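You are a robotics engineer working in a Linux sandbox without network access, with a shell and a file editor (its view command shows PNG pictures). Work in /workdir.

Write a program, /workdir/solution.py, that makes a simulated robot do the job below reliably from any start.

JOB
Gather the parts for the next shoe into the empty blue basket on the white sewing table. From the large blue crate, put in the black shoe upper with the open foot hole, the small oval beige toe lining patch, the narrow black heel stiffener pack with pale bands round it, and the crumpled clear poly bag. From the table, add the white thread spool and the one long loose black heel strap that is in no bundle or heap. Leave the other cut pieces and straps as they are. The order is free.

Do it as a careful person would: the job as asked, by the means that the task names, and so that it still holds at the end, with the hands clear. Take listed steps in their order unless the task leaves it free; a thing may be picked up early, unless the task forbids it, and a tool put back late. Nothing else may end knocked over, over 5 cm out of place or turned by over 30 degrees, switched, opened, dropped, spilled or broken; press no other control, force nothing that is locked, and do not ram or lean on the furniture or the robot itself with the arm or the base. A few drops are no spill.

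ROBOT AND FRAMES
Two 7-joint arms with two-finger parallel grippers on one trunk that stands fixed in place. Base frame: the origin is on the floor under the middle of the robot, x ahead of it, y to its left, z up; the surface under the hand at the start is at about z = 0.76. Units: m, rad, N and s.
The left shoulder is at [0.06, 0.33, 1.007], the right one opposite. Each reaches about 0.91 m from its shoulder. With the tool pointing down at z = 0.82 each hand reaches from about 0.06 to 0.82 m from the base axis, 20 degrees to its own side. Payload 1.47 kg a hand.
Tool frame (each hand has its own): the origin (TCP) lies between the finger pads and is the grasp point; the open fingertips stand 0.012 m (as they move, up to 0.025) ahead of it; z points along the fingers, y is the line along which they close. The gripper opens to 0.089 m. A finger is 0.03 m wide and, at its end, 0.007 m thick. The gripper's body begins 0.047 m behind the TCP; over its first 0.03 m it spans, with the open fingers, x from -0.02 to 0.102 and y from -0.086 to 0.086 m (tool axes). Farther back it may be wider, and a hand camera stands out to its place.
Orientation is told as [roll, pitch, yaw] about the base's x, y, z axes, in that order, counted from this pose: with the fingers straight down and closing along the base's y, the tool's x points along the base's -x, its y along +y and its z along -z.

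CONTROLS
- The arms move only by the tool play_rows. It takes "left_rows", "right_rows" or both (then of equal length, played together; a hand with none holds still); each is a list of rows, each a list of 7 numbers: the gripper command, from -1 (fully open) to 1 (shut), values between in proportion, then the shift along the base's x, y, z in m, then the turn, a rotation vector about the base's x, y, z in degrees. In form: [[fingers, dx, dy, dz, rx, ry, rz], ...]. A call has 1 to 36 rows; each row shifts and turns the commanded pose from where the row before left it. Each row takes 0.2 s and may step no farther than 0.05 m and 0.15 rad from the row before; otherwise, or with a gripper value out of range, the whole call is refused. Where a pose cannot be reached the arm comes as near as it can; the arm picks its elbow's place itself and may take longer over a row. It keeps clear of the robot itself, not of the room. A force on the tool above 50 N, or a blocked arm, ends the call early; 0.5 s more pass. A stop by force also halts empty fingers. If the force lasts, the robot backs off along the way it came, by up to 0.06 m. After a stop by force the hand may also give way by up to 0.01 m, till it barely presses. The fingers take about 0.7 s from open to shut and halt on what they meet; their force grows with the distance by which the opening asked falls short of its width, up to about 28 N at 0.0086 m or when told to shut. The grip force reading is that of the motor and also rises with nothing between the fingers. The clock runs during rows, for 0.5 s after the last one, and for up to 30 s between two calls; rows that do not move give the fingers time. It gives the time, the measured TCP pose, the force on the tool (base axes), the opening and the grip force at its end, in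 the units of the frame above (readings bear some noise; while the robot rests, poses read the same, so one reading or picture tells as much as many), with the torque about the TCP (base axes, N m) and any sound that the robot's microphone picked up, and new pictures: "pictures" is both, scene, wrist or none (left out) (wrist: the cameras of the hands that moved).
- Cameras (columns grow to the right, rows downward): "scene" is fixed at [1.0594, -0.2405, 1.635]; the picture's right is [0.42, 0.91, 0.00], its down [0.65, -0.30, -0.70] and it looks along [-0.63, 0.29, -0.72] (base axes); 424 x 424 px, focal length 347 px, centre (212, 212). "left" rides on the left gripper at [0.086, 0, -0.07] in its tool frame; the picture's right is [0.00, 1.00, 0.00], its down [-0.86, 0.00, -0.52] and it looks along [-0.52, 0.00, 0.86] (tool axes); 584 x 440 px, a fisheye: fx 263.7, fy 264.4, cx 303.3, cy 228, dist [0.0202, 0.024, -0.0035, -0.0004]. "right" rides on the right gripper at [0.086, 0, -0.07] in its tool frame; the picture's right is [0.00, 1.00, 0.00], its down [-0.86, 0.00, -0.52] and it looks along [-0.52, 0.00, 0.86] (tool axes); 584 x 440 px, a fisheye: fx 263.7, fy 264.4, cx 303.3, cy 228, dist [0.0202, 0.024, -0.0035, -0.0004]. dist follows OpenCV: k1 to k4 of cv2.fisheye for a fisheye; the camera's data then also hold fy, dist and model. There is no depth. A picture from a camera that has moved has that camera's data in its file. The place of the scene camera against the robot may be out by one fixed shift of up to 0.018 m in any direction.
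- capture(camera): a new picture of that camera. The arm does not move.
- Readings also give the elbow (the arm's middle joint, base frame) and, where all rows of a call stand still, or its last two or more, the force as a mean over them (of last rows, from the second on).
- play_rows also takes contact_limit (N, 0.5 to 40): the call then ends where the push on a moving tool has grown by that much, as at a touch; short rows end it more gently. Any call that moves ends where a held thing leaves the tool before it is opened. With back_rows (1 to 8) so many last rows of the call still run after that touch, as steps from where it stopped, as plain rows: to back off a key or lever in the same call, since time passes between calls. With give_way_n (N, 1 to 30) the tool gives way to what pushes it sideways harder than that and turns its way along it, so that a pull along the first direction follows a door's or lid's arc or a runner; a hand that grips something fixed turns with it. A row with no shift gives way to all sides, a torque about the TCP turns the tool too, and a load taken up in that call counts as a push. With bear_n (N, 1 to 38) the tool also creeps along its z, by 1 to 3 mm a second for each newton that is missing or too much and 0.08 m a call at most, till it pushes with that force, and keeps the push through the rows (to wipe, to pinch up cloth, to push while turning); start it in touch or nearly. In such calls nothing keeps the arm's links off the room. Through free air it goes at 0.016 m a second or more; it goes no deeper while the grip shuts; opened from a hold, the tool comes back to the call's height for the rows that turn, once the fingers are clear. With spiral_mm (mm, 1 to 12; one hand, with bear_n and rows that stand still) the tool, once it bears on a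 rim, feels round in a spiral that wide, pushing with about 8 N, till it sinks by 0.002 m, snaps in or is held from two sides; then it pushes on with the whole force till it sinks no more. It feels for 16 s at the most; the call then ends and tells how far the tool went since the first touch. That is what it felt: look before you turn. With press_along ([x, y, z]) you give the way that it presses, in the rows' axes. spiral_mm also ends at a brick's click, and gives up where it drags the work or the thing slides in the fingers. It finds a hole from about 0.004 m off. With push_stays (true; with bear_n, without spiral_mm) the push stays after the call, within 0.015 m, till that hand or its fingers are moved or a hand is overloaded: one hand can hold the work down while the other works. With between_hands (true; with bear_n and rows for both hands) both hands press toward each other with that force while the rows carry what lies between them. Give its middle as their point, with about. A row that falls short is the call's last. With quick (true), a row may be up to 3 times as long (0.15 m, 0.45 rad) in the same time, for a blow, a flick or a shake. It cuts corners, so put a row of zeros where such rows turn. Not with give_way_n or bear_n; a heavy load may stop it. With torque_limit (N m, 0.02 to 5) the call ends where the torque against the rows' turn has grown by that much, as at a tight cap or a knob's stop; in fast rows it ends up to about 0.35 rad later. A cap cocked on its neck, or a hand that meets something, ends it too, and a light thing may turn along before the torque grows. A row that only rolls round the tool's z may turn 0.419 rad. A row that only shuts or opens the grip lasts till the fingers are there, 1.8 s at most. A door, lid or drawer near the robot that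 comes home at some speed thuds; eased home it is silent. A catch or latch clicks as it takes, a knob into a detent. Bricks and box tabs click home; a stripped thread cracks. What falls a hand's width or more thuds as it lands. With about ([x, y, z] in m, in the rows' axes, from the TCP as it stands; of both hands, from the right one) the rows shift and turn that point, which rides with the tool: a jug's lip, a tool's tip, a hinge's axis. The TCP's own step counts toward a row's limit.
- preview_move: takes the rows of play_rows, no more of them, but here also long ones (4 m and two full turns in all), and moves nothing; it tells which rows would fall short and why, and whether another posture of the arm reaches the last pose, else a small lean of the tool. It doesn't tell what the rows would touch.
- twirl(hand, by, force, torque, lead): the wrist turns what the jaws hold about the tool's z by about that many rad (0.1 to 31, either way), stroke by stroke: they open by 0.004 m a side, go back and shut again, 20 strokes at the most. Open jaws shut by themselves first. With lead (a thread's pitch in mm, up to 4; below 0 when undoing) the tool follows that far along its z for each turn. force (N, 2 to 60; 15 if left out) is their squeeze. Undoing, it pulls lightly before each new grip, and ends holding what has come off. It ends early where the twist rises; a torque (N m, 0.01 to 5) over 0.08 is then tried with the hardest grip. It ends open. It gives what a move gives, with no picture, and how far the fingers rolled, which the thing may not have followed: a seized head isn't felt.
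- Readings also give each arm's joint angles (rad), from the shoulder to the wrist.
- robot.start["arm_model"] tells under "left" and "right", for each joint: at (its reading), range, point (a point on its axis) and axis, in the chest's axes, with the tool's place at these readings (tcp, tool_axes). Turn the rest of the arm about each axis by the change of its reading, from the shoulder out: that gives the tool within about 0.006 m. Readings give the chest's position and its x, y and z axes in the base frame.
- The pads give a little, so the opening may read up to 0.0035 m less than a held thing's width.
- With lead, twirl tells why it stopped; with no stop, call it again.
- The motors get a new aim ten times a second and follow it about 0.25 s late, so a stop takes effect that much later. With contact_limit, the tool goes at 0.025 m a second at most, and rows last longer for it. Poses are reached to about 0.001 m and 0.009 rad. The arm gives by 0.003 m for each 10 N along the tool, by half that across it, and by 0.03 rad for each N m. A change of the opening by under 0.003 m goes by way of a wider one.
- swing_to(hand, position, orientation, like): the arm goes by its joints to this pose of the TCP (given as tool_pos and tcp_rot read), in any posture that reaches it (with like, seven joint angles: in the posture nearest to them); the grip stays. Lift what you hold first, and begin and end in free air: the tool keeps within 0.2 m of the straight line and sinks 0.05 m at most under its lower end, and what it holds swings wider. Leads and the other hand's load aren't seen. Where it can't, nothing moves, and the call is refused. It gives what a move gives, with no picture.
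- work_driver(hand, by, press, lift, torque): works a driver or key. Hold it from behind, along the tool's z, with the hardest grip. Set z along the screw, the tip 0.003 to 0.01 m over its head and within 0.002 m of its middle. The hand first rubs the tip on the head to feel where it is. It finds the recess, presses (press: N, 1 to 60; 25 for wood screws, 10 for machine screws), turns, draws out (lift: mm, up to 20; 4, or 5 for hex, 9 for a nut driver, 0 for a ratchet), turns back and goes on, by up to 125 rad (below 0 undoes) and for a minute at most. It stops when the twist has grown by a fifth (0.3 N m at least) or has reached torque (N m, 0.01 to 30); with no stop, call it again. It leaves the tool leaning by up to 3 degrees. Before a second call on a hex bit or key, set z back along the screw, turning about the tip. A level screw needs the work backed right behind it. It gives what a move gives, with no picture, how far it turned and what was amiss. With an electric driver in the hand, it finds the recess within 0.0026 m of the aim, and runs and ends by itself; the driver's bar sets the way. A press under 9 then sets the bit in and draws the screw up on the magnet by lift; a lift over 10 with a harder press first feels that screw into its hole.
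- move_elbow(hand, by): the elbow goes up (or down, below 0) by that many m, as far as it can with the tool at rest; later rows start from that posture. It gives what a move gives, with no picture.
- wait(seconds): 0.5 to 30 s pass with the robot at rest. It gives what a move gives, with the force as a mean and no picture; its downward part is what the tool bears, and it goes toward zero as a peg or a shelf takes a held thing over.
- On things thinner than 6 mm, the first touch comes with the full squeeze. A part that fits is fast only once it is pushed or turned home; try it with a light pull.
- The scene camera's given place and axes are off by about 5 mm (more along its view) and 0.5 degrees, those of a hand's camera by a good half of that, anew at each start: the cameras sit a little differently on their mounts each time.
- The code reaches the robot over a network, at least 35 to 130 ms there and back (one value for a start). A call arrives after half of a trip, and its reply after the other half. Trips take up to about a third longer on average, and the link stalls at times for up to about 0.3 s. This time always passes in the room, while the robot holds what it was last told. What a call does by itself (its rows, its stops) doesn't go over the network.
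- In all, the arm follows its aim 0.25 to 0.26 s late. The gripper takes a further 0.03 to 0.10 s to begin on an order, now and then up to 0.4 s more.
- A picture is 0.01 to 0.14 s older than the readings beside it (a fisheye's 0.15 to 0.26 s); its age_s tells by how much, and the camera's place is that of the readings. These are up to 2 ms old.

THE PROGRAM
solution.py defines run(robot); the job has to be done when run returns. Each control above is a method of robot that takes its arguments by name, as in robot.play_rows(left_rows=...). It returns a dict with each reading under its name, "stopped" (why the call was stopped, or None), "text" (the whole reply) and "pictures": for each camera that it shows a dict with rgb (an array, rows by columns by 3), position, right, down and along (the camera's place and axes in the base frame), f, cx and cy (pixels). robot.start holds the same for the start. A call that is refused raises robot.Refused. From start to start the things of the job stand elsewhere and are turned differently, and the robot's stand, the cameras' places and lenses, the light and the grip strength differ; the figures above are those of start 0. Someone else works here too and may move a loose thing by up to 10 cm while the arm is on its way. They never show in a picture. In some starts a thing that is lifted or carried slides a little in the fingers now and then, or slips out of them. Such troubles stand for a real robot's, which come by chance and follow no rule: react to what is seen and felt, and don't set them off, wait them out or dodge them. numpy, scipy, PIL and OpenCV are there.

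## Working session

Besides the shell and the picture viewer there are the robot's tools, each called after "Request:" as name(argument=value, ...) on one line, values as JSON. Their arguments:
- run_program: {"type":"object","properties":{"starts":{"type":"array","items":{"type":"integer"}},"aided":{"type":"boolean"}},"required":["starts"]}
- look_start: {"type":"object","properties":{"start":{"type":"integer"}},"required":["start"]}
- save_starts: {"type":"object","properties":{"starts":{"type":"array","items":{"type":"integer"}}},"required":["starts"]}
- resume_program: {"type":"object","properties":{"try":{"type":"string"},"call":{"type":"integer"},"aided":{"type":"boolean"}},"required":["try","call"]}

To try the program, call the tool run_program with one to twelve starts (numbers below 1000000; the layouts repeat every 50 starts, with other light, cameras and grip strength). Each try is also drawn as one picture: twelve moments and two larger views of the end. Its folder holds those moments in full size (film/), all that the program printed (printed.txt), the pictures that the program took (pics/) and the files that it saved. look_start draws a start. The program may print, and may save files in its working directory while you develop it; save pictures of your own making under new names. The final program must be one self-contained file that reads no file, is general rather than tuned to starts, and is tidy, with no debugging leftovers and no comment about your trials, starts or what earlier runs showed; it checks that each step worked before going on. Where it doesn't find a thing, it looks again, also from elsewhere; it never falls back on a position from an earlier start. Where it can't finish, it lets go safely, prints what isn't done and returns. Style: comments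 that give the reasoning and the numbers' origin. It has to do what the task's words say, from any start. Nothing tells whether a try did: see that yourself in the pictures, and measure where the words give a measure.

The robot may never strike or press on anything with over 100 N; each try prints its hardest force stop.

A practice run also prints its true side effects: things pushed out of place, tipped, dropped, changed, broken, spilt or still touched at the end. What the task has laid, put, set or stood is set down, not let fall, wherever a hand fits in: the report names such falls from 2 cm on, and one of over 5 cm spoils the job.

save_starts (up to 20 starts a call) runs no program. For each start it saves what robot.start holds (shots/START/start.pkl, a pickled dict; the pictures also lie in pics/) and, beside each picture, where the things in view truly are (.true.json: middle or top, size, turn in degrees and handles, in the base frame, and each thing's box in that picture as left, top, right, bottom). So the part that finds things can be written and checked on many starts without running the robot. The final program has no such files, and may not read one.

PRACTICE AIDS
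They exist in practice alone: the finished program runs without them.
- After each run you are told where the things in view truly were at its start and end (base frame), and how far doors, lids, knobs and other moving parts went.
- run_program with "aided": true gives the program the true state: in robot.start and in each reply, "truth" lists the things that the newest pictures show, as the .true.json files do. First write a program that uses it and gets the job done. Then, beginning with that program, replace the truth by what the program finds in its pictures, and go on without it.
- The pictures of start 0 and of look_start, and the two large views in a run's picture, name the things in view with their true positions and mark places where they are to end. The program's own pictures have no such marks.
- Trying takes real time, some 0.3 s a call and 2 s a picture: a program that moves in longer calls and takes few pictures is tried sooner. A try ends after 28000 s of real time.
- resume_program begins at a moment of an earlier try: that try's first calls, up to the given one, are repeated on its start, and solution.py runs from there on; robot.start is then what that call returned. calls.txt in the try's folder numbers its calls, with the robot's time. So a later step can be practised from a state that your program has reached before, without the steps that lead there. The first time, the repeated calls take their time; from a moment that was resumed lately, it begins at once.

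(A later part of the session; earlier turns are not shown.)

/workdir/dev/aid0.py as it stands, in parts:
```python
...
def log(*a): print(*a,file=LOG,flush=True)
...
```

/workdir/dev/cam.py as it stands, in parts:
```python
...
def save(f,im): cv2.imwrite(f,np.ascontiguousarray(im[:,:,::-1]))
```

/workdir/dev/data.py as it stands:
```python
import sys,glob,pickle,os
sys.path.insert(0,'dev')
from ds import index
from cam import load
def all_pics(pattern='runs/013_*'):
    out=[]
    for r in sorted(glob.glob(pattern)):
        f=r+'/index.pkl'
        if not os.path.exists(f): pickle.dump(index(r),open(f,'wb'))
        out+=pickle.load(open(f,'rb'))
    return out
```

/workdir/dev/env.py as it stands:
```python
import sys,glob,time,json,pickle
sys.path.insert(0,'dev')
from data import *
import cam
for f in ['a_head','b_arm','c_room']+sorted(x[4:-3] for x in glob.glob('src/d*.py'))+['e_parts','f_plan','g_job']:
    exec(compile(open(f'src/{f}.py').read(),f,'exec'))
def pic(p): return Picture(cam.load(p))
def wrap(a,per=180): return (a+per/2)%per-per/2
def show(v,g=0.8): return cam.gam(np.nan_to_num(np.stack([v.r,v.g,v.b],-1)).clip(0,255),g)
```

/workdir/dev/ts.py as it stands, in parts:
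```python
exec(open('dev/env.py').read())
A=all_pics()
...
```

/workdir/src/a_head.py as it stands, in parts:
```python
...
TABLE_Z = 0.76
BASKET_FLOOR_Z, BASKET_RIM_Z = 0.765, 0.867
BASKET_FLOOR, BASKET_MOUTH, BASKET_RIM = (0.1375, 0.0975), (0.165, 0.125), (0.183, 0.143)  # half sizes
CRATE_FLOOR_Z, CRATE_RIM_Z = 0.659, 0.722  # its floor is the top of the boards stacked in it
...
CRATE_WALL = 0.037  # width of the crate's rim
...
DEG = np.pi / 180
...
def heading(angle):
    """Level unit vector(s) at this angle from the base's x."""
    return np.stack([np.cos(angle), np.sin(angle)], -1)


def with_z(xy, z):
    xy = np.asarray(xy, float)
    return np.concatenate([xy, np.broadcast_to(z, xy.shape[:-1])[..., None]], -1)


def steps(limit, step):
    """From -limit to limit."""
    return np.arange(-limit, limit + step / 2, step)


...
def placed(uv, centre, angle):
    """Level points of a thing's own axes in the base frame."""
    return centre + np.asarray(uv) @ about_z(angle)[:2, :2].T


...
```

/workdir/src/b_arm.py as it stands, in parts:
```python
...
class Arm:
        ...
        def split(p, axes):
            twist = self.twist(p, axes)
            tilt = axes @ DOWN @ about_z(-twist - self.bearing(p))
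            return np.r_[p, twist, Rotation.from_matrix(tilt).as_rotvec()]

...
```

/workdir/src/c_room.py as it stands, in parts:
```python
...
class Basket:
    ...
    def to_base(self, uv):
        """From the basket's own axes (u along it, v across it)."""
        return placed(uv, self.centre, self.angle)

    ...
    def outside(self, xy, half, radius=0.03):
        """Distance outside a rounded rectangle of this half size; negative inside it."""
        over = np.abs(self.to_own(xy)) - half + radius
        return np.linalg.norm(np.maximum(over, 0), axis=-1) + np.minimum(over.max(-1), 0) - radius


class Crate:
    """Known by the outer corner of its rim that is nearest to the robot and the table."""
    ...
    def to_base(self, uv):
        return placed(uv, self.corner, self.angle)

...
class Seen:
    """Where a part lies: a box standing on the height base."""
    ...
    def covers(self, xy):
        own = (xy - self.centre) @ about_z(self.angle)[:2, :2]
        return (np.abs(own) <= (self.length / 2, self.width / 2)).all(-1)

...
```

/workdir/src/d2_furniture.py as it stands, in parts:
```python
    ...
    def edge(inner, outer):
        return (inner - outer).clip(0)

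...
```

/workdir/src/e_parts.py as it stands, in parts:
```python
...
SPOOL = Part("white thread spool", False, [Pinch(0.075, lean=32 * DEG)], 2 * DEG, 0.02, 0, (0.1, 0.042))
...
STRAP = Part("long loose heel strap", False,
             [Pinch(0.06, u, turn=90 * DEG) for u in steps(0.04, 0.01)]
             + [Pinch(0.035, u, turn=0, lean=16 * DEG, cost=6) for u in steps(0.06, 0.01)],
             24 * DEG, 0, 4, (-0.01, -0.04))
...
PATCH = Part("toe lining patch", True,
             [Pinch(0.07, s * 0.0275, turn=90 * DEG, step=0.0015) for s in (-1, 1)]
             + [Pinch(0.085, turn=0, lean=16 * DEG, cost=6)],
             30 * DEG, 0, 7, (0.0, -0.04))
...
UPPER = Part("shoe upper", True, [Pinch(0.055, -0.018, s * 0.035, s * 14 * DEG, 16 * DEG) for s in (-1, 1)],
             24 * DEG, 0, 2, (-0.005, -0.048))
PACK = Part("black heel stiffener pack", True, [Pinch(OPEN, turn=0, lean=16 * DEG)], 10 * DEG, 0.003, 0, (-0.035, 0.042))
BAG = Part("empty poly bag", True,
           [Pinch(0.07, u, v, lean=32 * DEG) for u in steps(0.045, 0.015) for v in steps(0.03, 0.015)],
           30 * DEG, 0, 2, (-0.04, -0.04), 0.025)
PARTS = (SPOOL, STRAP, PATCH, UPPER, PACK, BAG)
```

View /workdir/viz/m1.png

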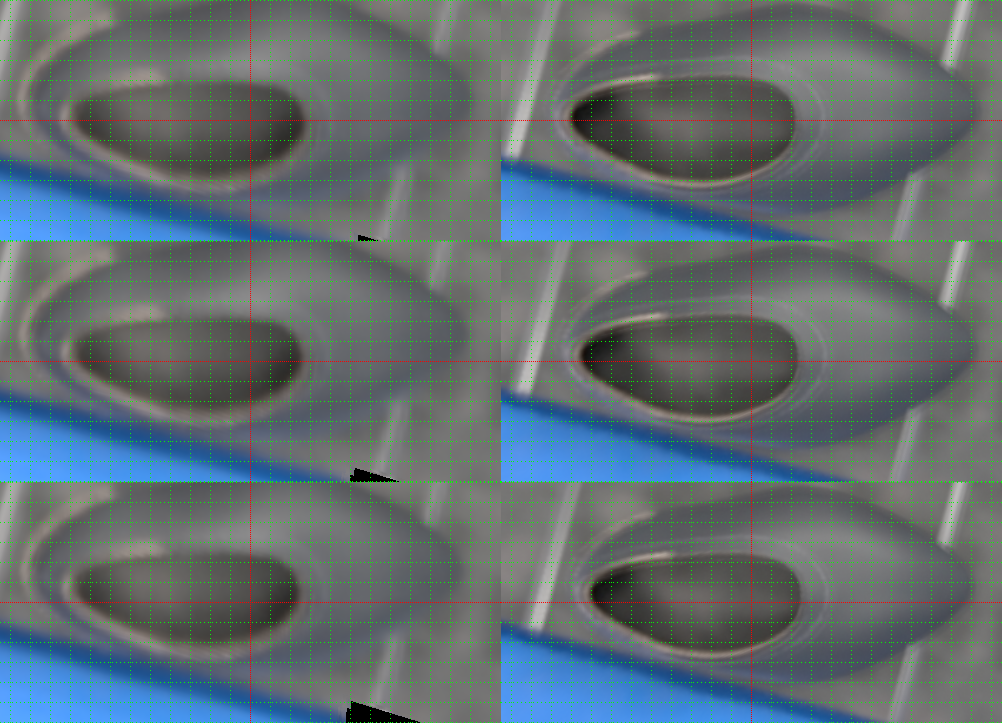

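View /workdir/viz/m2.png

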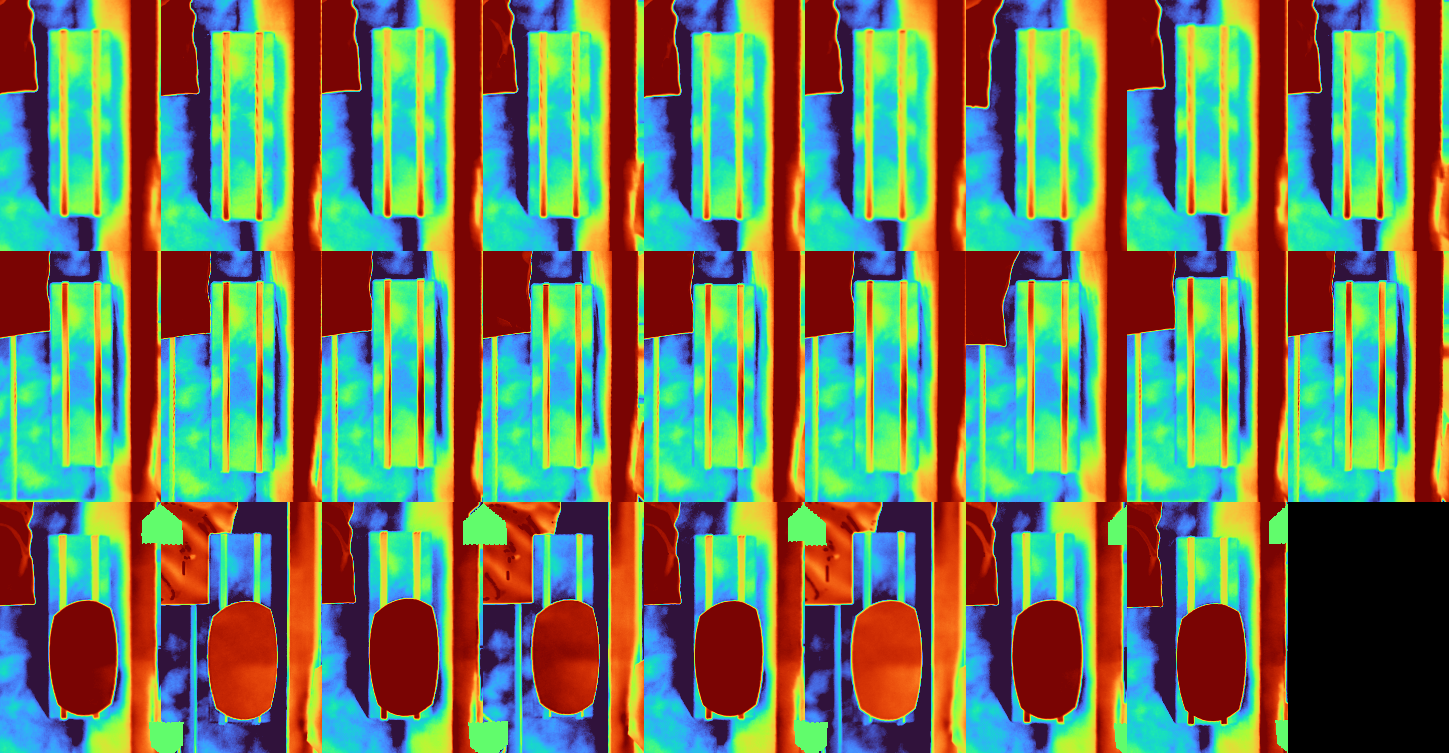

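```bash
cd /workdir; cat > src/d1_pictures.py <<'E'
# ---------------------------------------------------------------------------------- pictures

class Picture:
    """A camera's picture. Pixels that don't show the room are NaN."""

    # Half the outline of the open hand in its own camera, in focal lengths from the centre.
    HAND = np.array([(0, 0.59), (0.4, 0.59), (0.32, 0.35), (0.37, 0.14), (0.45, 0.14), (0.64, 0.42), (1.2, 0.7), (0, 1)])

    def __init__(self, data):
        self.rgb = np.array(data["rgb"], np.float32)
        self.position = np.array(data["position"], float)
        self.axes = np.array([data["right"], data["down"], data["along"]], float)
        self.focal = np.array([data["f"], data.get("fy", data["f"])])
        self.middle = np.array([data["cx"], data["cy"]])
        self.dist = data.get("dist")
        if self.dist is not None:
            rows, columns = np.indices(self.rgb.shape[:2])
            hidden = np.uint8(np.hypot(columns - data["cx"], rows - data["cy"]) > 1.13 * data["f"])  # black corners
            for side in (1, -1):
                cv2.fillPoly(hidden, [np.int32(self.HAND * (side, 1) * self.focal + self.middle)], 1)
            self.rgb[hidden > 0] = np.nan

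    def colours(self, points):
        """What the picture shows at these points of the room."""
        x, y, z = np.moveaxis((points - self.position) @ self.axes.T, -1, 0)
        aside = np.hypot(x, y) + 1e-9
        angle = np.arctan2(aside, z).clip(0, 1.4)
        radius = np.tan(angle) if self.dist is None else angle * np.polyval([*self.dist[::-1], 1], angle ** 2)
        pixels = np.float32(np.stack([x, y], -1) * (radius / aside)[..., None] * self.focal + self.middle)
        return cv2.remap(self.rgb, pixels, None, cv2.INTER_LINEAR, borderValue=(np.nan,) * 3)

    def passing(self, xy, z, other_z):
        """Where the lines of sight through these points at the height z pass another height."""
        return self.position[:2] + (xy - self.position[:2]) * (self.position[2] - other_z) / (self.position[2] - z)


def ramp(value, low, high):
    return np.clip((value - low) / (high - low), 0, 1)


def typical(values):
    values = values[np.isfinite(values)]
    return np.median(values) if values.size else np.nan


class TopView:
    """A picture redrawn as seen from straight above, true to scale for things at the height z.

    Colours are judged by ratios, which hold under any brightness and any slight cast; the 30
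    in their denominators calms dark pixels. keep, if given, tells which places are to be shown.
    """

    def __init__(self, picture, centre, reach, z, cell=0.002, keep=None):
        self.z, self.cell = z, cell
        self.xy = centre + np.stack(np.meshgrid(steps(reach, cell), steps(reach, cell), indexing="ij"), -1)
        rgb = picture.colours(with_z(self.xy, z))
        if keep:
            rgb[~keep(self.xy)] = np.nan
        self.r, self.g, self.b = r, g, b = np.moveaxis(rgb, -1, 0)
        self.light = (r + g + b) / 3
        self.shown = np.isfinite(self.light)
        self.warmth = (r - b) / (r + b + 30)  # beige 0.2, grey and black 0, the blue plastic -0.5
        self.pinkness = (r + b - 2 * g) / (r + b + 2 * g + 30)
        self.blueness = ramp(-self.warmth, 0.12, 0.32)
        self.blue = self.blueness > 0.5
        self.red = r > 1.8 * np.maximum(g, b) + 20

    def blur(self, image, size):
        """Smooth over the shown cells only."""
        known = np.isfinite(image)
        total, weight = (cv2.GaussianBlur(np.float32(layer), (0, 0), size / self.cell)
                         for layer in (np.where(known, image, 0), known))
        return np.where(known, total / np.maximum(weight, 1e-6), np.nan)

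    def disc(self, diameter):
        return cv2.getStructuringElement(cv2.MORPH_ELLIPSE, (2 * round(diameter / 2 / self.cell) + 1,) * 2)

    def shape(self, mask, operation, size):
        """Open, close or widen a mask with a disc of this diameter."""
        return cv2.morphologyEx(np.uint8(mask), operation, self.disc(size)) > 0

    def blobs(self, mask, least, most):
        """The mask's pieces with an area in this range, largest first: (its mask, the box round it)."""
        _, labels, stats, _ = cv2.connectedComponentsWithStats(np.uint8(mask))
        areas = stats[1:, cv2.CC_STAT_AREA] * self.cell ** 2
        for index in np.argsort(-areas):
            if least <= areas[index] <= most:
                piece = labels == index + 1
                yield piece, box_round(self.xy[piece], self.cell, self.z)

    def bordered(self, piece, mask, distance):
        """The share of the piece's surroundings, at about this distance, that is in the mask."""
        ring = self.shape(piece, cv2.MORPH_DILATE, 2 * distance) & ~self.shape(piece, cv2.MORPH_DILATE, distance)
        return mask[ring].mean()

    def match(self, image, points, measure, angles, stride):
        """Where a pattern of points scores best in an image of this view: (centre, angle, score).

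        points is rows by samples by (u, v). measure gets the image's values there, one array
        for each row with the samples as its last axis, and gives a score for each sample.
        """
        def score(values):
            return np.nan_to_num(measure(*values)).mean(-1)

        def misfit(pose):
            cells = (placed(points, pose[:2], pose[2] / lever) - self.xy[0, 0]) / self.cell
            return -score(ndimage.map_coordinates(image, np.moveaxis(cells, -1, 0), order=1, cval=np.nan))

        lever = np.linalg.norm(points, axis=-1).max()
        margin, skip = int(lever / self.cell) + 1, round(stride / self.cell)
        windows = np.lib.stride_tricks.sliding_window_view(np.float32(image), (2 * margin + 1,) * 2)[::skip, ::skip]
        guesses = []
        for angle in angles:
            cells = np.round(placed(points, 0, angle) / self.cell).astype(int) + margin
            scores = score([windows[..., row[:, 0], row[:, 1]] for row in cells])
            best = np.array(np.unravel_index(scores.argmax(), scores.shape)) * skip + margin
            guesses.append((scores.max(), np.r_[self.xy[tuple(best)], angle * lever]))
        fits = [optimize.minimize(misfit, pose, method="Nelder-Mead", options={
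            "initial_simplex": np.vstack([pose, pose + stride / 2 * np.eye(3)]), "xatol": 2e-4, "fatol": 1e-3})
            for _, pose in sorted(guesses, key=lambda guess: -guess[0])[:4]]
        best = min(fits, key=lambda fit: fit.fun)
        return best.x[:2], best.x[2] / lever, -best.fun


def box_round(points, cell, z):
    """The box round these level points, along their longest spread."""
    axes = np.linalg.eigh(np.cov(points.T))[1][:, ::-1]
    own = points @ axes
    centre = axes @ (own.min(0) + own.max(0)) / 2
    return Seen(centre, np.arctan2(axes[1, 0], axes[0, 0]), *(np.ptp(own, axis=0) + cell), z, z)


E
cat > src/d3_finders.py <<'E'
# -------------------------------------------------------------------------- finding the parts
# Each finder gets a picture and the place and reach of the search, and gives a Seen or None.

def ground_view(picture, room, near, reach, ground, height):
    """A top view of things of this height on the table or the crate's floor, the basket left out."""
    z = ground + height

    def keep(xy):
        inside = room.crate.inside(xy)
        kept = inside < -0.035 if ground == TABLE_Z else inside > CRATE_WALL - 0.01
        for level, half in ((BASKET_RIM_Z, BASKET_RIM), (BASKET_FLOOR_Z, BASKET_FLOOR)):
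            kept &= room.basket.outside(picture.passing(xy, z, level), half) > 0
        return kept

    return TopView(picture, near, reach, z, keep=keep)


def table_tones(view):
    """Masks of what is as pale as the table, even in shadow, and of what is black."""
    plain = view.shown & ~view.blue
    table = np.percentile(view.light[plain], 75) if plain.any() else np.nan
    pale = plain & (view.light > 0.42 * table)
    return pale & (np.abs(view.warmth - typical(view.warmth[pale])) < 0.09), plain & ~pale


def whiter_than_table(view):
    """The table is greenish: white things are 0.02 pinker than it, the straps' linings 0.06."""
    pale, _ = table_tones(view)
    pinker = view.blur(np.where(pale, view.pinkness, np.nan), 0.002) - typical(view.pinkness[pale])
    return np.where(pinker < 0.04, pinker, 0)


def find_spool(picture, room, near, reach):
    view = ground_view(picture, room, near, reach, TABLE_Z, 0.025)
    # The spool fills the inner circle all round; the brush's white handle is narrower and greener.
    circles = np.multiply.outer([0.007, 0.016, 0.034], heading(np.arange(0, 360, 15) * DEG))
    pinker = whiter_than_table(view)
    centre, _, score = view.match(pinker, circles, lambda core, edge, table: (core + edge) / 2 - table, [0], 0.004)
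    DEBUG["spool"] = score
    if score < 0.0135:
        return None
    return Seen(centre, 0.0, 0.041, 0.041, TABLE_Z, TABLE_Z + 0.052)


def find_strap(picture, room, near, reach):
    view = ground_view(picture, room, near, reach, TABLE_Z, 0.001)
    pale, black = table_tones(view)
    # The strap is at most 0.02 wide and has bare table on both sides; bundles and heaps don't.
    bare = view.shape(pale, cv2.MORPH_OPEN, 0.01)
    wide = view.shape(view.shape(black, cv2.MORPH_OPEN, 0.028), cv2.MORPH_DILATE, 0.01)
    for piece, box in view.blobs(black & ~wide & (np.abs(view.warmth) < 0.1), 0.0006, 0.004):
        DEBUG.setdefault("strap", []).append((box.length, box.width, view.bordered(piece, bare, 0.012)))
        if box.length < 0.07 or box.length > 0.19 or view.bordered(piece, bare, 0.012) < 0.6:
            continue
        points = view.xy[piece]
        # Where one end is out of sight, the rest of the strap's 0.161 lies there.
        ends = box.to_base([(-box.length / 2 - 0.008, 0), (box.length / 2 + 0.008, 0)])
        open_end = [bare.flat[np.linalg.norm(view.xy - end, axis=-1).argmin()] for end in ends]
        centre = box.to_base(((int(open_end[0]) - int(open_end[1])) * max(0.161 - box.length, 0) / 2, 0))
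        # It may lie in a curve, so the grip goes by the stretch nearest to its middle.
        distance = np.linalg.norm(points - centre, axis=-1)
        stretch = box_round(points[distance < distance.min() + 0.04], view.cell, TABLE_Z)
        along = heading(stretch.angle)
        centre = stretch.centre + along * ((centre - stretch.centre) @ along)
        return Seen(centre, stretch.angle, 0.161, 0.02, TABLE_Z, TABLE_Z + 0.003)
    return None


def beige_in(view):
    return (view.warmth - typical(view.warmth[~view.blue & ~view.red]) > 0.11) & ~view.red & (view.light > 50)


def find_patch(picture, room, near, reach):
    pack = find_pack(picture, room, near, reach)
    for ground in (CRATE_FLOOR_Z, TABLE_Z):
        for bed in ([pack] if pack and pack.base == ground else []) + [None]:
            z = bed.top if bed else ground
            view = ground_view(picture, room, near, reach, ground, z - ground)
            for piece, box in view.blobs(view.shape(beige_in(view), cv2.MORPH_OPEN, 0.01), 0.004, 0.008):
                # An oval fills 0.8 of its box; the other cut pieces and the brush have other shapes.
                fill = piece.sum() * view.cell ** 2 / (box.length * box.width)
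                DEBUG.setdefault("patch", []).append((z, box.length, box.width, fill))
                fits = 0.085 < box.length < 0.128 and 0.055 < box.width < 0.078 and fill > 0.75
                if fits and (bed is None or bed.covers(box.centre)):
                    return Seen(box.centre, box.angle, box.length, box.width, z, z + 0.003, bed)
    return None


def black_block(picture, room, near, reach, height):
    """The box round a black thing of the pack's or the upper's size that lies on the table."""
    view = ground_view(picture, room, near, reach, TABLE_Z, height)
    pale, black = table_tones(view)
    for piece, box in view.blobs(view.shape(black & (np.abs(view.warmth) < 0.1), cv2.MORPH_OPEN, 0.04), 0.009, 0.022):
        if 0.16 < box.length < 0.24 and view.bordered(piece, pale, 0.016) > 0.5:
            return box
    return None


def find_pack(picture, room, near, reach):
    # Two pale bands run along its top, 0.034 apart; those of the boards under it run singly.
    bands = np.array([[(u, v) for u in steps(0.09, 0.01)] for v in (-0.017, 0.017)])
    for ground in (CRATE_FLOOR_Z, TABLE_Z):
        view = ground_view(picture, room, near, reach, ground, 0.06)
        tone = np.float32(np.log(np.nan_to_num(view.blur(view.light, 0.001)) + 8))
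        around = cv2.morphologyEx(tone, cv2.MORPH_OPEN, view.disc(0.014))
        on_black = (np.exp(around) < 0.45 * np.nanpercentile(picture.rgb, 97)) & (np.abs(view.warmth) < 0.1)
        ridge = ramp(tone - around, 0.04, 0.24) * view.shape(on_black, cv2.MORPH_ERODE, 0.008)
        ridge[view.shape(view.shape(beige_in(view), cv2.MORPH_OPEN, 0.04), cv2.MORPH_DILATE, 0.008)] = 0.4  # may hide them
        if ridge.any():
            centre, angle, score = view.match(ridge, bands, np.minimum, np.arange(0, 180, 3) * DEG, 0.004)
            DEBUG.setdefault("pack", []).append(score)
            if score > 0.45:
                return Seen(centre, angle, 0.19, 0.066, ground, ground + 0.06)
    box = black_block(picture, room, near, reach, 0.04)  # on its side it shows no bands
    return box and Seen(box.centre, box.angle, 0.19, 0.066, TABLE_Z, TABLE_Z + 0.06)


def find_upper(picture, room, near, reach):
    # The foot hole is an egg of 0.113 x 0.053, blunt toward the toe and darker than its edge.
    around = np.arange(0, 360, 15) * DEG
    egg = np.array([heading(around) * (0.0565 + grow, 0.0265 + grow) for grow in (-0.004, 0.004)])
    egg[..., 1] *= 1 + 0.2 * np.cos(around)
    for ground in (CRATE_FLOOR_Z, TABLE_Z):
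        view = ground_view(picture, room, near, reach, ground, 0.024)
        black = (view.light < 0.45 * np.nanpercentile(picture.rgb, 97)) & ~view.blue
        tone = view.blur(np.log(np.where(black, view.light, np.nan) + 8), 0.0015)
        if black.any():
            hole, angle, score = view.match(tone, egg, lambda inner, outer: ramp(outer - inner, 0, 0.35),
                                            np.arange(0, 360, 8) * DEG, 0.006)
            DEBUG.setdefault("upper", []).append(score)
            if score > 0.6:
                return Seen(hole + 0.0315 * heading(angle), angle, 0.21, 0.095, ground, ground + 0.032)
    return None


def find_bag(picture, room, near, reach):
    view = ground_view(picture, room, near, reach, CRATE_FLOOR_Z, 0.02)
    plain = ~view.blue & ~view.red & ~beige_in(view)
    black = plain & (view.light < 2.1 * typical(view.light[plain]))  # the bag is 3.5 times as light
    for piece, box in view.blobs(view.shape(plain & view.shown & ~black, cv2.MORPH_OPEN, 0.02), 0.004, 0.022):
        DEBUG.setdefault("bag", []).append((piece.sum() * 4e-6, box.length, box.width, view.bordered(piece, black, 0.012)))
        if box.length < 0.19 and view.bordered(piece, black, 0.012) > 0.4:
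            return Seen(box.centre, box.angle, box.length, box.width, CRATE_FLOOR_Z, CRATE_FLOOR_Z + 0.053)
    view = ground_view(picture, room, near, reach, TABLE_Z, 0.02)
    for piece, box in view.blobs(view.shape(whiter_than_table(view) > 0.01, cv2.MORPH_OPEN, 0.04), 0.005, 0.022):
        if box.length < 0.19 and view.bordered(piece, table_tones(view)[0], 0.016) > 0.6:
            return Seen(box.centre, box.angle, box.length, box.width, TABLE_Z, TABLE_Z + 0.053)
    return None


E
cat >> dev/env.py <<'E'
DEBUG={}
def true_seen(part,TRUTH):
    t=TRUTH[part.name];c=np.array(t['centre'])
    if 'corners' in t:
        P=np.array(t['corners']);(cx,cy),(a,b),ang=cv2.minAreaRect((P[:,:2]*1000).astype(np.float32))
        if a<b: a,b,ang=b,a,ang+90
        base=min((CRATE_FLOOR_Z,0.719,TABLE_Z),key=lambda z:abs(z-P[:,2].min()))
        if part is PATCH: a,b=113,67
        if part is UPPER:
            m=[(P[0]+P[1])/2,(P[2]+P[3])/2,(P[1]+P[2])/2,(P[0]+P[3])/2]
            d=max((m[0]-m[1],m[2]-m[3]),key=np.linalg.norm)[:2];mid=P.mean(0)[:2]
            if d@(mid-c[:2])<0:d=-d
            return Seen(mid,np.arctan2(d[1],d[0]),0.21,0.095,base,t['top_z'])
        return Seen(c[:2] if part in(UPPER,STRAP) else np.array([cx,cy])/1000,ang*DEG,a/1000,b/1000,base,t['top_z'])
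    s=t['size'];return Seen(c[:2],(t['yaw']+90)*DEG,s[1],s[0],*t['foot_top_z'])
class Rm:
    def __init__(s,b,c): s.basket,s.crate=b,c
def with_state(A):
    "adds accumulated truth and room"
    out=[];run=None
    for p,l,t in A:
        r=p.split('/pics')[0]
        if r!=run:
            run=r;T={}
            for q,_,u in A:
                if q.startswith(r+'/'):
                    for k,v in u.items(): T.setdefault(k,v)
            off=np.array(T[PACK.name]['centre'][:2])-[0.679,0.247]
        T={**T,**t};b=T['blue basket']
        out.append((p,l,T,Rm(Basket(b['centre'][:2],b['yaw']*DEG),Crate(off+(0.41,0.168),0.)),set(t)))
    return out
FIND={SPOOL.name:find_spool,STRAP.name:find_strap,PATCH.name:find_patch,UPPER.name:find_upper,PACK.name:find_pack,BAG.name:find_bag}
E
cat > dev/tf.py <<'E'
exec(open('dev/env.py').read())
import warnings
np.set_printoptions(precision=3,suppress=True,linewidth=200)
key=sys.argv[1];pat=sys.argv[2] if len(sys.argv)>2 else 'runs/013_*'
part=[p for p in PARTS if key in p.name][0]
for kind in ('search','close'):
  for p,l,T,room,now in with_state(all_pics(pat)):
    if l!=kind+' '+part.name: continue
    P=pic(p);s=true_seen(part,T);DEBUG.clear();t0=time.time()
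    near,reach=(P.position[:2]-(0.05,0),0.42) if kind=='search' else (s.centre+0.01,0.22)
    f=FIND[part.name](P,room,near,reach)
    e='none' if f is None else (np.round(1000*(f.centre-s.centre)),round(wrap((f.angle-s.angle)/DEG,360 if part is UPPER else 180)),round(f.base-s.base,3),f.bed and np.round(1000*(f.bed.centre-true_seen(PACK,T).centre)))
    print(kind,p[9:].replace('/pics','')[:-4],e,{k:np.array(v).round(4 if k=='spool' else 3).tolist() for k,v in DEBUG.items()},'%.1fs'%(time.time()-t0))
E
for k in spool strap patch; do python3 dev/tf.py $k; done
```

```text
search start102/005_left (array([  31., -327.]), 58, 0.0, None) {'spool': 0.0252} 0.3s
search start109/005_left (array([ 153., -261.]), -86, 0.0, None) {'spool': 0.0255} 0.2s
search start125/005_left (array([ 157., -369.]), -11, 0.0, None) {'spool': 0.0258} 0.2s
search start14/006_left (array([  18., -336.]), -80, 0.0, None) {'spool': 0.0259} 0.2s
search start53/005_left (array([   8., -324.]), -77, 0.0, None) {'spool': 0.0265} 0.2s
search start60/006_left (array([  27., -358.]), 48, 0.0, None) {'spool': 0.0247} 0.2s
search start68/006_left (array([ 156., -388.]), -33, 0.0, None) {'spool': 0.0255} 0.3s
search start81/005_left (array([  15., -372.]), 6, 0.0, None) {'spool': 0.0256} 0.3s
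close start102/008_left (array([-1., -1.]), 58, 0.0, None) {'spool': 0.0194} 0.1s
close start109/013_right (array([ 1., -1.]), -86, 0.0, None) {'spool': 0.0182} 0.1s
close start125/013_right (array([0., 4.]), -11, 0.0, None) {'spool': 0.0199} 0.1s
close start14/009_left (array([1., 3.]), -80, 0.0, None) {'spool': 0.0198} 0.1s
close start53/007_left (array([1., 1.]), -77, 0.0, None) {'spool': 0.021} 0.1s
close start60/009_left (array([-5., -1.]), 48, 0.0, None) {'spool': 0.0185} 0.1s
close start68/015_right (array([3., 2.]), -33, 0.0, None) {'spool': 0.0211} 0.1s
close start81/008_left (array([ 1., -3.]), 6, 0.0, None) {'spool': 0.018} 0.1s
search start102/027_left (array([1., 0.]), 0, 0.0, None) {'strap': [[0.085, 0.073, 0.405], [0.158, 0.021, 1.0]]} 0.3s
search start109/033_right (array([-1.,  1.]), 0, 0.0, None) {'strap': [[0.106, 0.072, 0.413], [0.156, 0.021, 1.0]]} 0.3s
search start125/033_right (array([6., 4.]), -1, 0.0, None) {'strap': [[0.105, 0.031, 0.384], [0.161, 0.021, 1.0]]} 0.2s
search start14/028_left (array([1., 4.]), -1, 0.0, None) {'strap': [[0.159, 0.021, 1.0]]} 0.2s
search start53/027_left (array([  89., -340.]), 62, 0.0, None) {'strap': [[0.13, 0.066, 0.815]]} 0.2s
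search start53/057_right (array([-29.,   9.]), -10, 0.0, None) {'strap': [[0.179, 0.141, 0.669]]} 0.2s
search start53/075_right (array([-14.,  -2.]), 2, 0.0, None) {'strap': [[0.095, 0.076, 0.362], [0.116, 0.058, 0.691]]} 0.2s
search start53/082_right (array([ 337., -234.]), 37, 0.0, None) {'strap': [[0.093, 0.072, 0.355], [0.108, 0.069, 0.797]]} 0.3s
search start60/028_left (array([  87., -353.]), 13, 0.0, None) {'strap': [[0.086, 0.075, 0.523], [0.087, 0.081, 0.744]]} 0.2s
search start68/034_right (array([2., 0.]), 0, 0.0, None) {'strap': [[0.108, 0.066, 0.398], [0.159, 0.02, 1.0]]} 0.2s
search start81/028_left (array([-0.,  6.]), 0, 0.0, None) {'strap': [[0.088, 0.086, 0.432], [0.102, 0.029, 0.387], [0.161, 0.021, 1.0]]} 0.2s
close start102/030_left (array([0., 1.]), 0, 0.0, None) {'strap': [[0.159, 0.023, 1.0]]} 0.1s
close start109/036_right (array([0., 0.]), 0, 0.0, None) {'strap': [[0.154, 0.023, 1.0]]} 0.0s
close start125/036_right (array([-3.,  6.]), 0, 0.0, None) {'strap': [[0.164, 0.023, 1.0]]} 0.1s
close start14/031_left (array([1., 2.]), 0, 0.0, None) {'strap': [[0.16, 0.023, 1.0]]} 0.1s
close start53/035_right (array([-21.,   0.]), -3, 0.0, None) {'strap': [[0.188, 0.146, 0.646]]} 0.1s
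close start53/060_right (array([-8., -0.]), -2, 0.0, None) {'strap': [[0.148, 0.086, 0.782]]} 0.1s
close start60/031_left (array([ 1., -0.]), 1, 0.0, None) {'strap': [[0.061, 0.025, 0.379], [0.087, 0.012, 0.945]]} 0.1s
close start68/042_left (array([ 1., -2.]), 0, 0.0, None) {'strap': [[0.165, 0.023, 1.0]]} 0.0s
close start81/031_left (array([-3.,  0.]), 0, 0.0, None) {'strap': [[0.162, 0.024, 1.0]]} 0.1s
search start102/050_left (array([1., 0.]), -1, 0.0, array([4., 1.])) {'pack': [0.552], 'patch': [[0.719, 0.118, 0.068, 0.872]]} 1.3s
search start109/059_left (array([-3., -1.]), -2, 0.0, array([-3.,  1.])) {'pack': [0.586], 'patch': [[0.719, 0.118, 0.068, 0.864]]} 1.4s
search start125/059_left (array([ 0., -2.]), -1, 0.0, array([-0.,  1.])) {'pack': [0.549], 'patch': [[0.719, 0.12, 0.07, 0.851]]} 0.8s
search start14/052_left (array([-1.,  4.]), -1, 0.0, array([8., 6.])) {'pack': [0.567], 'patch': [[0.719, 0.118, 0.068, 0.859]]} 1.5s
search start53/090_left (array([-3.,  1.]), -1, 0.0, array([8., 4.])) {'pack': [0.536], 'patch': [[0.719, 0.118, 0.068, 0.862]]} 0.9s
search start60/051_left (array([-2., -0.]), -2, 0.0, array([-1., -0.])) {'pack': [0.552], 'patch': [[0.719, 0.12, 0.07, 0.859]]} 1.5s
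search start68/064_left (array([ 4., -1.]), -2, 0.0, array([3., 1.])) {'pack': [0.568], 'patch': [[0.719, 0.12, 0.07, 0.852]]} 0.8s
search start81/051_left (array([-1.,  5.]), -2, 0.0, array([-1.,  6.])) {'pack': [0.581], 'patch': [[0.719, 0.12, 0.07, 0.836]]} 1.1s
close start102/053_left (array([-1.,  1.]), -1, 0.0, array([5., 0.])) {'pack': [0.568], 'patch': [[0.719, 0.116, 0.068, 0.862]]} 0.2s
close start109/062_left (array([-3.,  2.]), -2, 0.0, array([0., 0.])) {'pack': [0.601], 'patch': [[0.719, 0.12, 0.07, 0.849]]} 0.3s
close start125/062_left (array([0., 2.]), -2, 0.0, array([0., 2.])) {'pack': [0.589], 'patch': [[0.719, 0.118, 0.07, 0.846]]} 0.3s
close start14/055_left (array([-1.,  1.]), -2, 0.0, array([ 4., -2.])) {'pack': [0.563], 'patch': [[0.719, 0.116, 0.068, 0.86]]} 0.3s
close start53/093_left (array([-1., -1.]), -2, 0.0, array([-4., -1.])) {'pack': [0.568], 'patch': [[0.719, 0.116, 0.068, 0.851]]} 0.2s
close start60/054_left (array([-4.,  1.]), -2, 0.0, array([2., 1.])) {'pack': [0.612], 'patch': [[0.719, 0.122, 0.072, 0.846]]} 0.2s
close start68/067_left (array([-3.,  2.]), -1, 0.0, array([-2.,  4.])) {'pack': [0.589], 'patch': [[0.719, 0.12, 0.07, 0.855]]} 0.2s
close start81/055_left (array([-6., -1.]), -1, 0.0, array([-12.,  -1.])) {'pack': [0.568], 'patch': [[0.719, 0.118, 0.068, 0.866]]} 0.3s
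```

```bash
cd /workdir; for k in upper pack bag; do python3 dev/tf.py $k; done
```

```text
search start102/074_left (array([ 0., -1.]), 3, 0.0, None) {'upper': [0.945]} 0.7s
search start109/082_left (array([-5.,  1.]), 2, 0.0, None) {'upper': [0.939]} 0.6s
search start125/082_left (array([-2.,  0.]), 3, 0.0, None) {'upper': [0.974]} 0.6s
search start14/075_left (array([-1.,  4.]), 3, 0.0, None) {'upper': [0.948]} 0.6s
search start53/113_left (array([-2.,  1.]), 2, 0.0, None) {'upper': [0.964]} 0.5s
search start60/076_left (array([-4.,  1.]), 3, 0.0, None) {'upper': [0.968]} 0.7s
search start68/089_left (array([0., 1.]), 3, 0.0, None) {'upper': [0.936]} 0.6s
search start81/075_left (array([-4.,  6.]), 3, 0.0, None) {'upper': [0.913]} 0.6s
close start102/077_left (array([-0.,  0.]), 0, 0.0, None) {'upper': [0.967]} 0.2s
close start109/085_left (array([-5., -3.]), 3, 0.0, None) {'upper': [0.959]} 0.2s
close start125/084_left (array([-2.,  1.]), 1, 0.0, None) {'upper': [0.986]} 0.2s
close start14/078_left (array([-2.,  2.]), 0, 0.0, None) {'upper': [0.984]} 0.2s
close start53/116_left (array([-1., -0.]), -1, 0.0, None) {'upper': [0.971]} 0.2s
close start60/078_left (array([-2.,  0.]), 1, 0.0, None) {'upper': [1.0]} 0.2s
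close start68/091_left (array([-3.,  4.]), 1, 0.0, None) {'upper': [0.981]} 0.2s
close start81/078_left (array([-6.,  3.]), 1, 0.0, None) {'upper': [0.91]} 0.2s
search start102/098_left (array([0., 2.]), 0, 0.0, None) {'pack': [0.91]} 1.1s
search start109/106_left (array([6., 0.]), 0, 0.0, None) {'pack': [0.947]} 0.8s
search start125/106_left (array([-3.,  1.]), 0, 0.0, None) {'pack': [0.918]} 0.7s
search start14/098_left (array([4., 4.]), 0, 0.0, None) {'pack': [0.924]} 0.8s
search start53/136_left (array([6., 2.]), 0, 0.0, None) {'pack': [0.896]} 0.8s
search start60/099_left (array([4., 1.]), 0, 0.0, None) {'pack': [0.93]} 0.8s
search start60/118_left (array([-6.,  0.]), 0, 0.0, None) {'pack': [0.923]} 0.9s
search start68/111_left (array([9., 1.]), 0, 0.0, None) {'pack': [0.947]} 0.8s
search start81/099_left (array([-8.,  7.]), 0, 0.0, None) {'pack': [0.947]} 0.7s
close start102/100_left (array([-1., -2.]), 1, 0.0, None) {'pack': [0.946]} 0.2s
close start109/108_left (array([ 0., -2.]), 0, 0.0, None) {'pack': [1.0]} 0.2s
close start125/108_left (array([-4., -3.]), 0, 0.0, None) {'pack': [0.947]} 0.2s
close start14/100_left (array([-0.,  1.]), 1, 0.0, None) {'pack': [0.943]} 0.2s
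close start53/139_left (array([-2., -0.]), 1, 0.0, None) {'pack': [0.942]} 0.2s
close start60/101_left (array([-7., -2.]), 1, 0.0, None) {'pack': [0.947]} 0.2s
close start60/120_left (array([ 0., -2.]), 1, 0.0, None) {'pack': [1.0]} 0.2s
close start68/114_left (array([6., 1.]), 2, 0.0, None) {'pack': [1.0]} 0.2s
close start81/101_left (array([2., 3.]), 1, 0.0, None) {'pack': [0.999]} 0.2s
search start102/122_left (array([-13.,  -0.]), -11, 0.0, None) {'bag': [[0.008, 0.118, 0.096, 0.769]]} 0.2s
search start109/130_left (array([-6., -1.]), -17, 0.0, None) {'bag': [[0.009, 0.139, 0.105, 0.757]]} 0.2s
search start125/130_left (array([-6., -3.]), -16, 0.0, None) {'bag': [[0.009, 0.134, 0.104, 0.764]]} 0.2s
search start125/143_left (array([-5.,  6.]), -66, 0.0, None) {'bag': [[0.005, 0.106, 0.078, 0.733]]} 0.2s
search start14/122_left (array([-10.,   3.]), -6, 0.0, None) {'bag': [[0.008, 0.117, 0.093, 0.75]]} 0.1s
search start53/160_left (array([-12.,  -0.]), -13, 0.0, None) {'bag': [[0.008, 0.127, 0.099, 0.766]]} 0.2s
search start53/173_left (array([17.,  2.]), -88, 0.0, None) {'bag': [[0.004, 0.105, 0.077, 0.657]]} 0.2s
search start53/186_left (array([ 0., -2.]), -29, 0.0, None) {'bag': [[0.005, 0.131, 0.063, 0.825]]} 0.2s
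search start60/142_left (array([-12.,  -1.]), -2, 0.0, None) {'bag': [[0.009, 0.114, 0.091, 0.764]]} 0.1s
search start68/136_left (array([ 1., -2.]), -16, 0.0, None) {'bag': [[0.009, 0.143, 0.106, 0.763]]} 0.2s
search start68/149_left (array([ 3., -9.]), -35, 0.0, None) {'bag': [[0.005, 0.105, 0.081, 0.751]]} 0.2s
search start81/123_left (array([-11.,   5.]), -12, 0.0, None) {'bag': [[0.008, 0.121, 0.096, 0.759]]} 0.2s
close start102/125_left (array([-1.,  8.]), 19, 0.0, None) {'bag': [[0.008, 0.139, 0.103, 0.753]]} 0.1s
close start109/133_left (array([6., 2.]), -5, 0.0, None) {'bag': [[0.014, 0.153, 0.115, 0.986]]} 0.1s
close start125/132_left (array([1., 6.]), 15, 0.0, None) {'bag': [[0.009, 0.14, 0.107, 0.745]]} 0.1s
close start125/145_left (array([-11.,  16.]), -66, 0.0, None) {'bag': [[0.008, 0.127, 0.105, 0.985]]} 0.1s
close start14/125_left (array([ 3., -1.]), -3, 0.0, None) {'bag': [[0.013, 0.143, 0.112, 0.992]]} 0.1s
close start53/163_left (array([ 5., -2.]), 6, 0.0, None) {'bag': [[0.012, 0.161, 0.101, 1.0]]} 0.1s
close start53/175_left (array([ 4., 15.]), -21, 0.0, None) {'bag': [[0.008, 0.129, 0.109, 0.991]]} 0.1s
close start53/188_left (array([ 3., 10.]), -16, 0.0, None) {'bag': [[0.007, 0.125, 0.094, 0.998]]} 0.1s
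close start60/145_left (array([ -8., -16.]), -34, 0.0, None) {'bag': [[0.008, 0.165, 0.1, 0.733]]} 0.1s
close start68/138_left (array([ 3., -5.]), -3, 0.0, None) {'bag': [[0.014, 0.151, 0.114, 0.992]]} 0.0s
close start68/151_left none {} 0.1s
close start81/126_left (array([ 1., -3.]), 5, 0.0, None) {'bag': [[0.012, 0.157, 0.1, 1.0]]} 0.1s
```

```bash
cd /workdir; cat > dev/ts.py <<'E'
exec(open('dev/env.py').read())
S={p:(l,T,room) for p,l,T,room,_ in with_state(all_pics())}
ims=[]
for q in ('start102/pics/005_left','start53/pics/027_left','start60/pics/028_left','start109/pics/033_right','start53/pics/057_right','start68/pics/151_left'):
    p='runs/013_'+q+'.png';l,T,room=S[p];P=pic(p)
    v=ground_view(P,room,P.position[:2]-(0.05,0),0.42,CRATE_FLOOR_Z if '151' in q else TABLE_Z,0.01)
    im=cv2.resize(show(v),None,fx=1.3,fy=1.3);ims.append(im[::-1,::-1])
cam.save('viz/m1.png',np.vstack([np.hstack(ims[:3]),np.hstack(ims[3:])]))
E
python3 dev/ts.py
```

```text
(no output)
```

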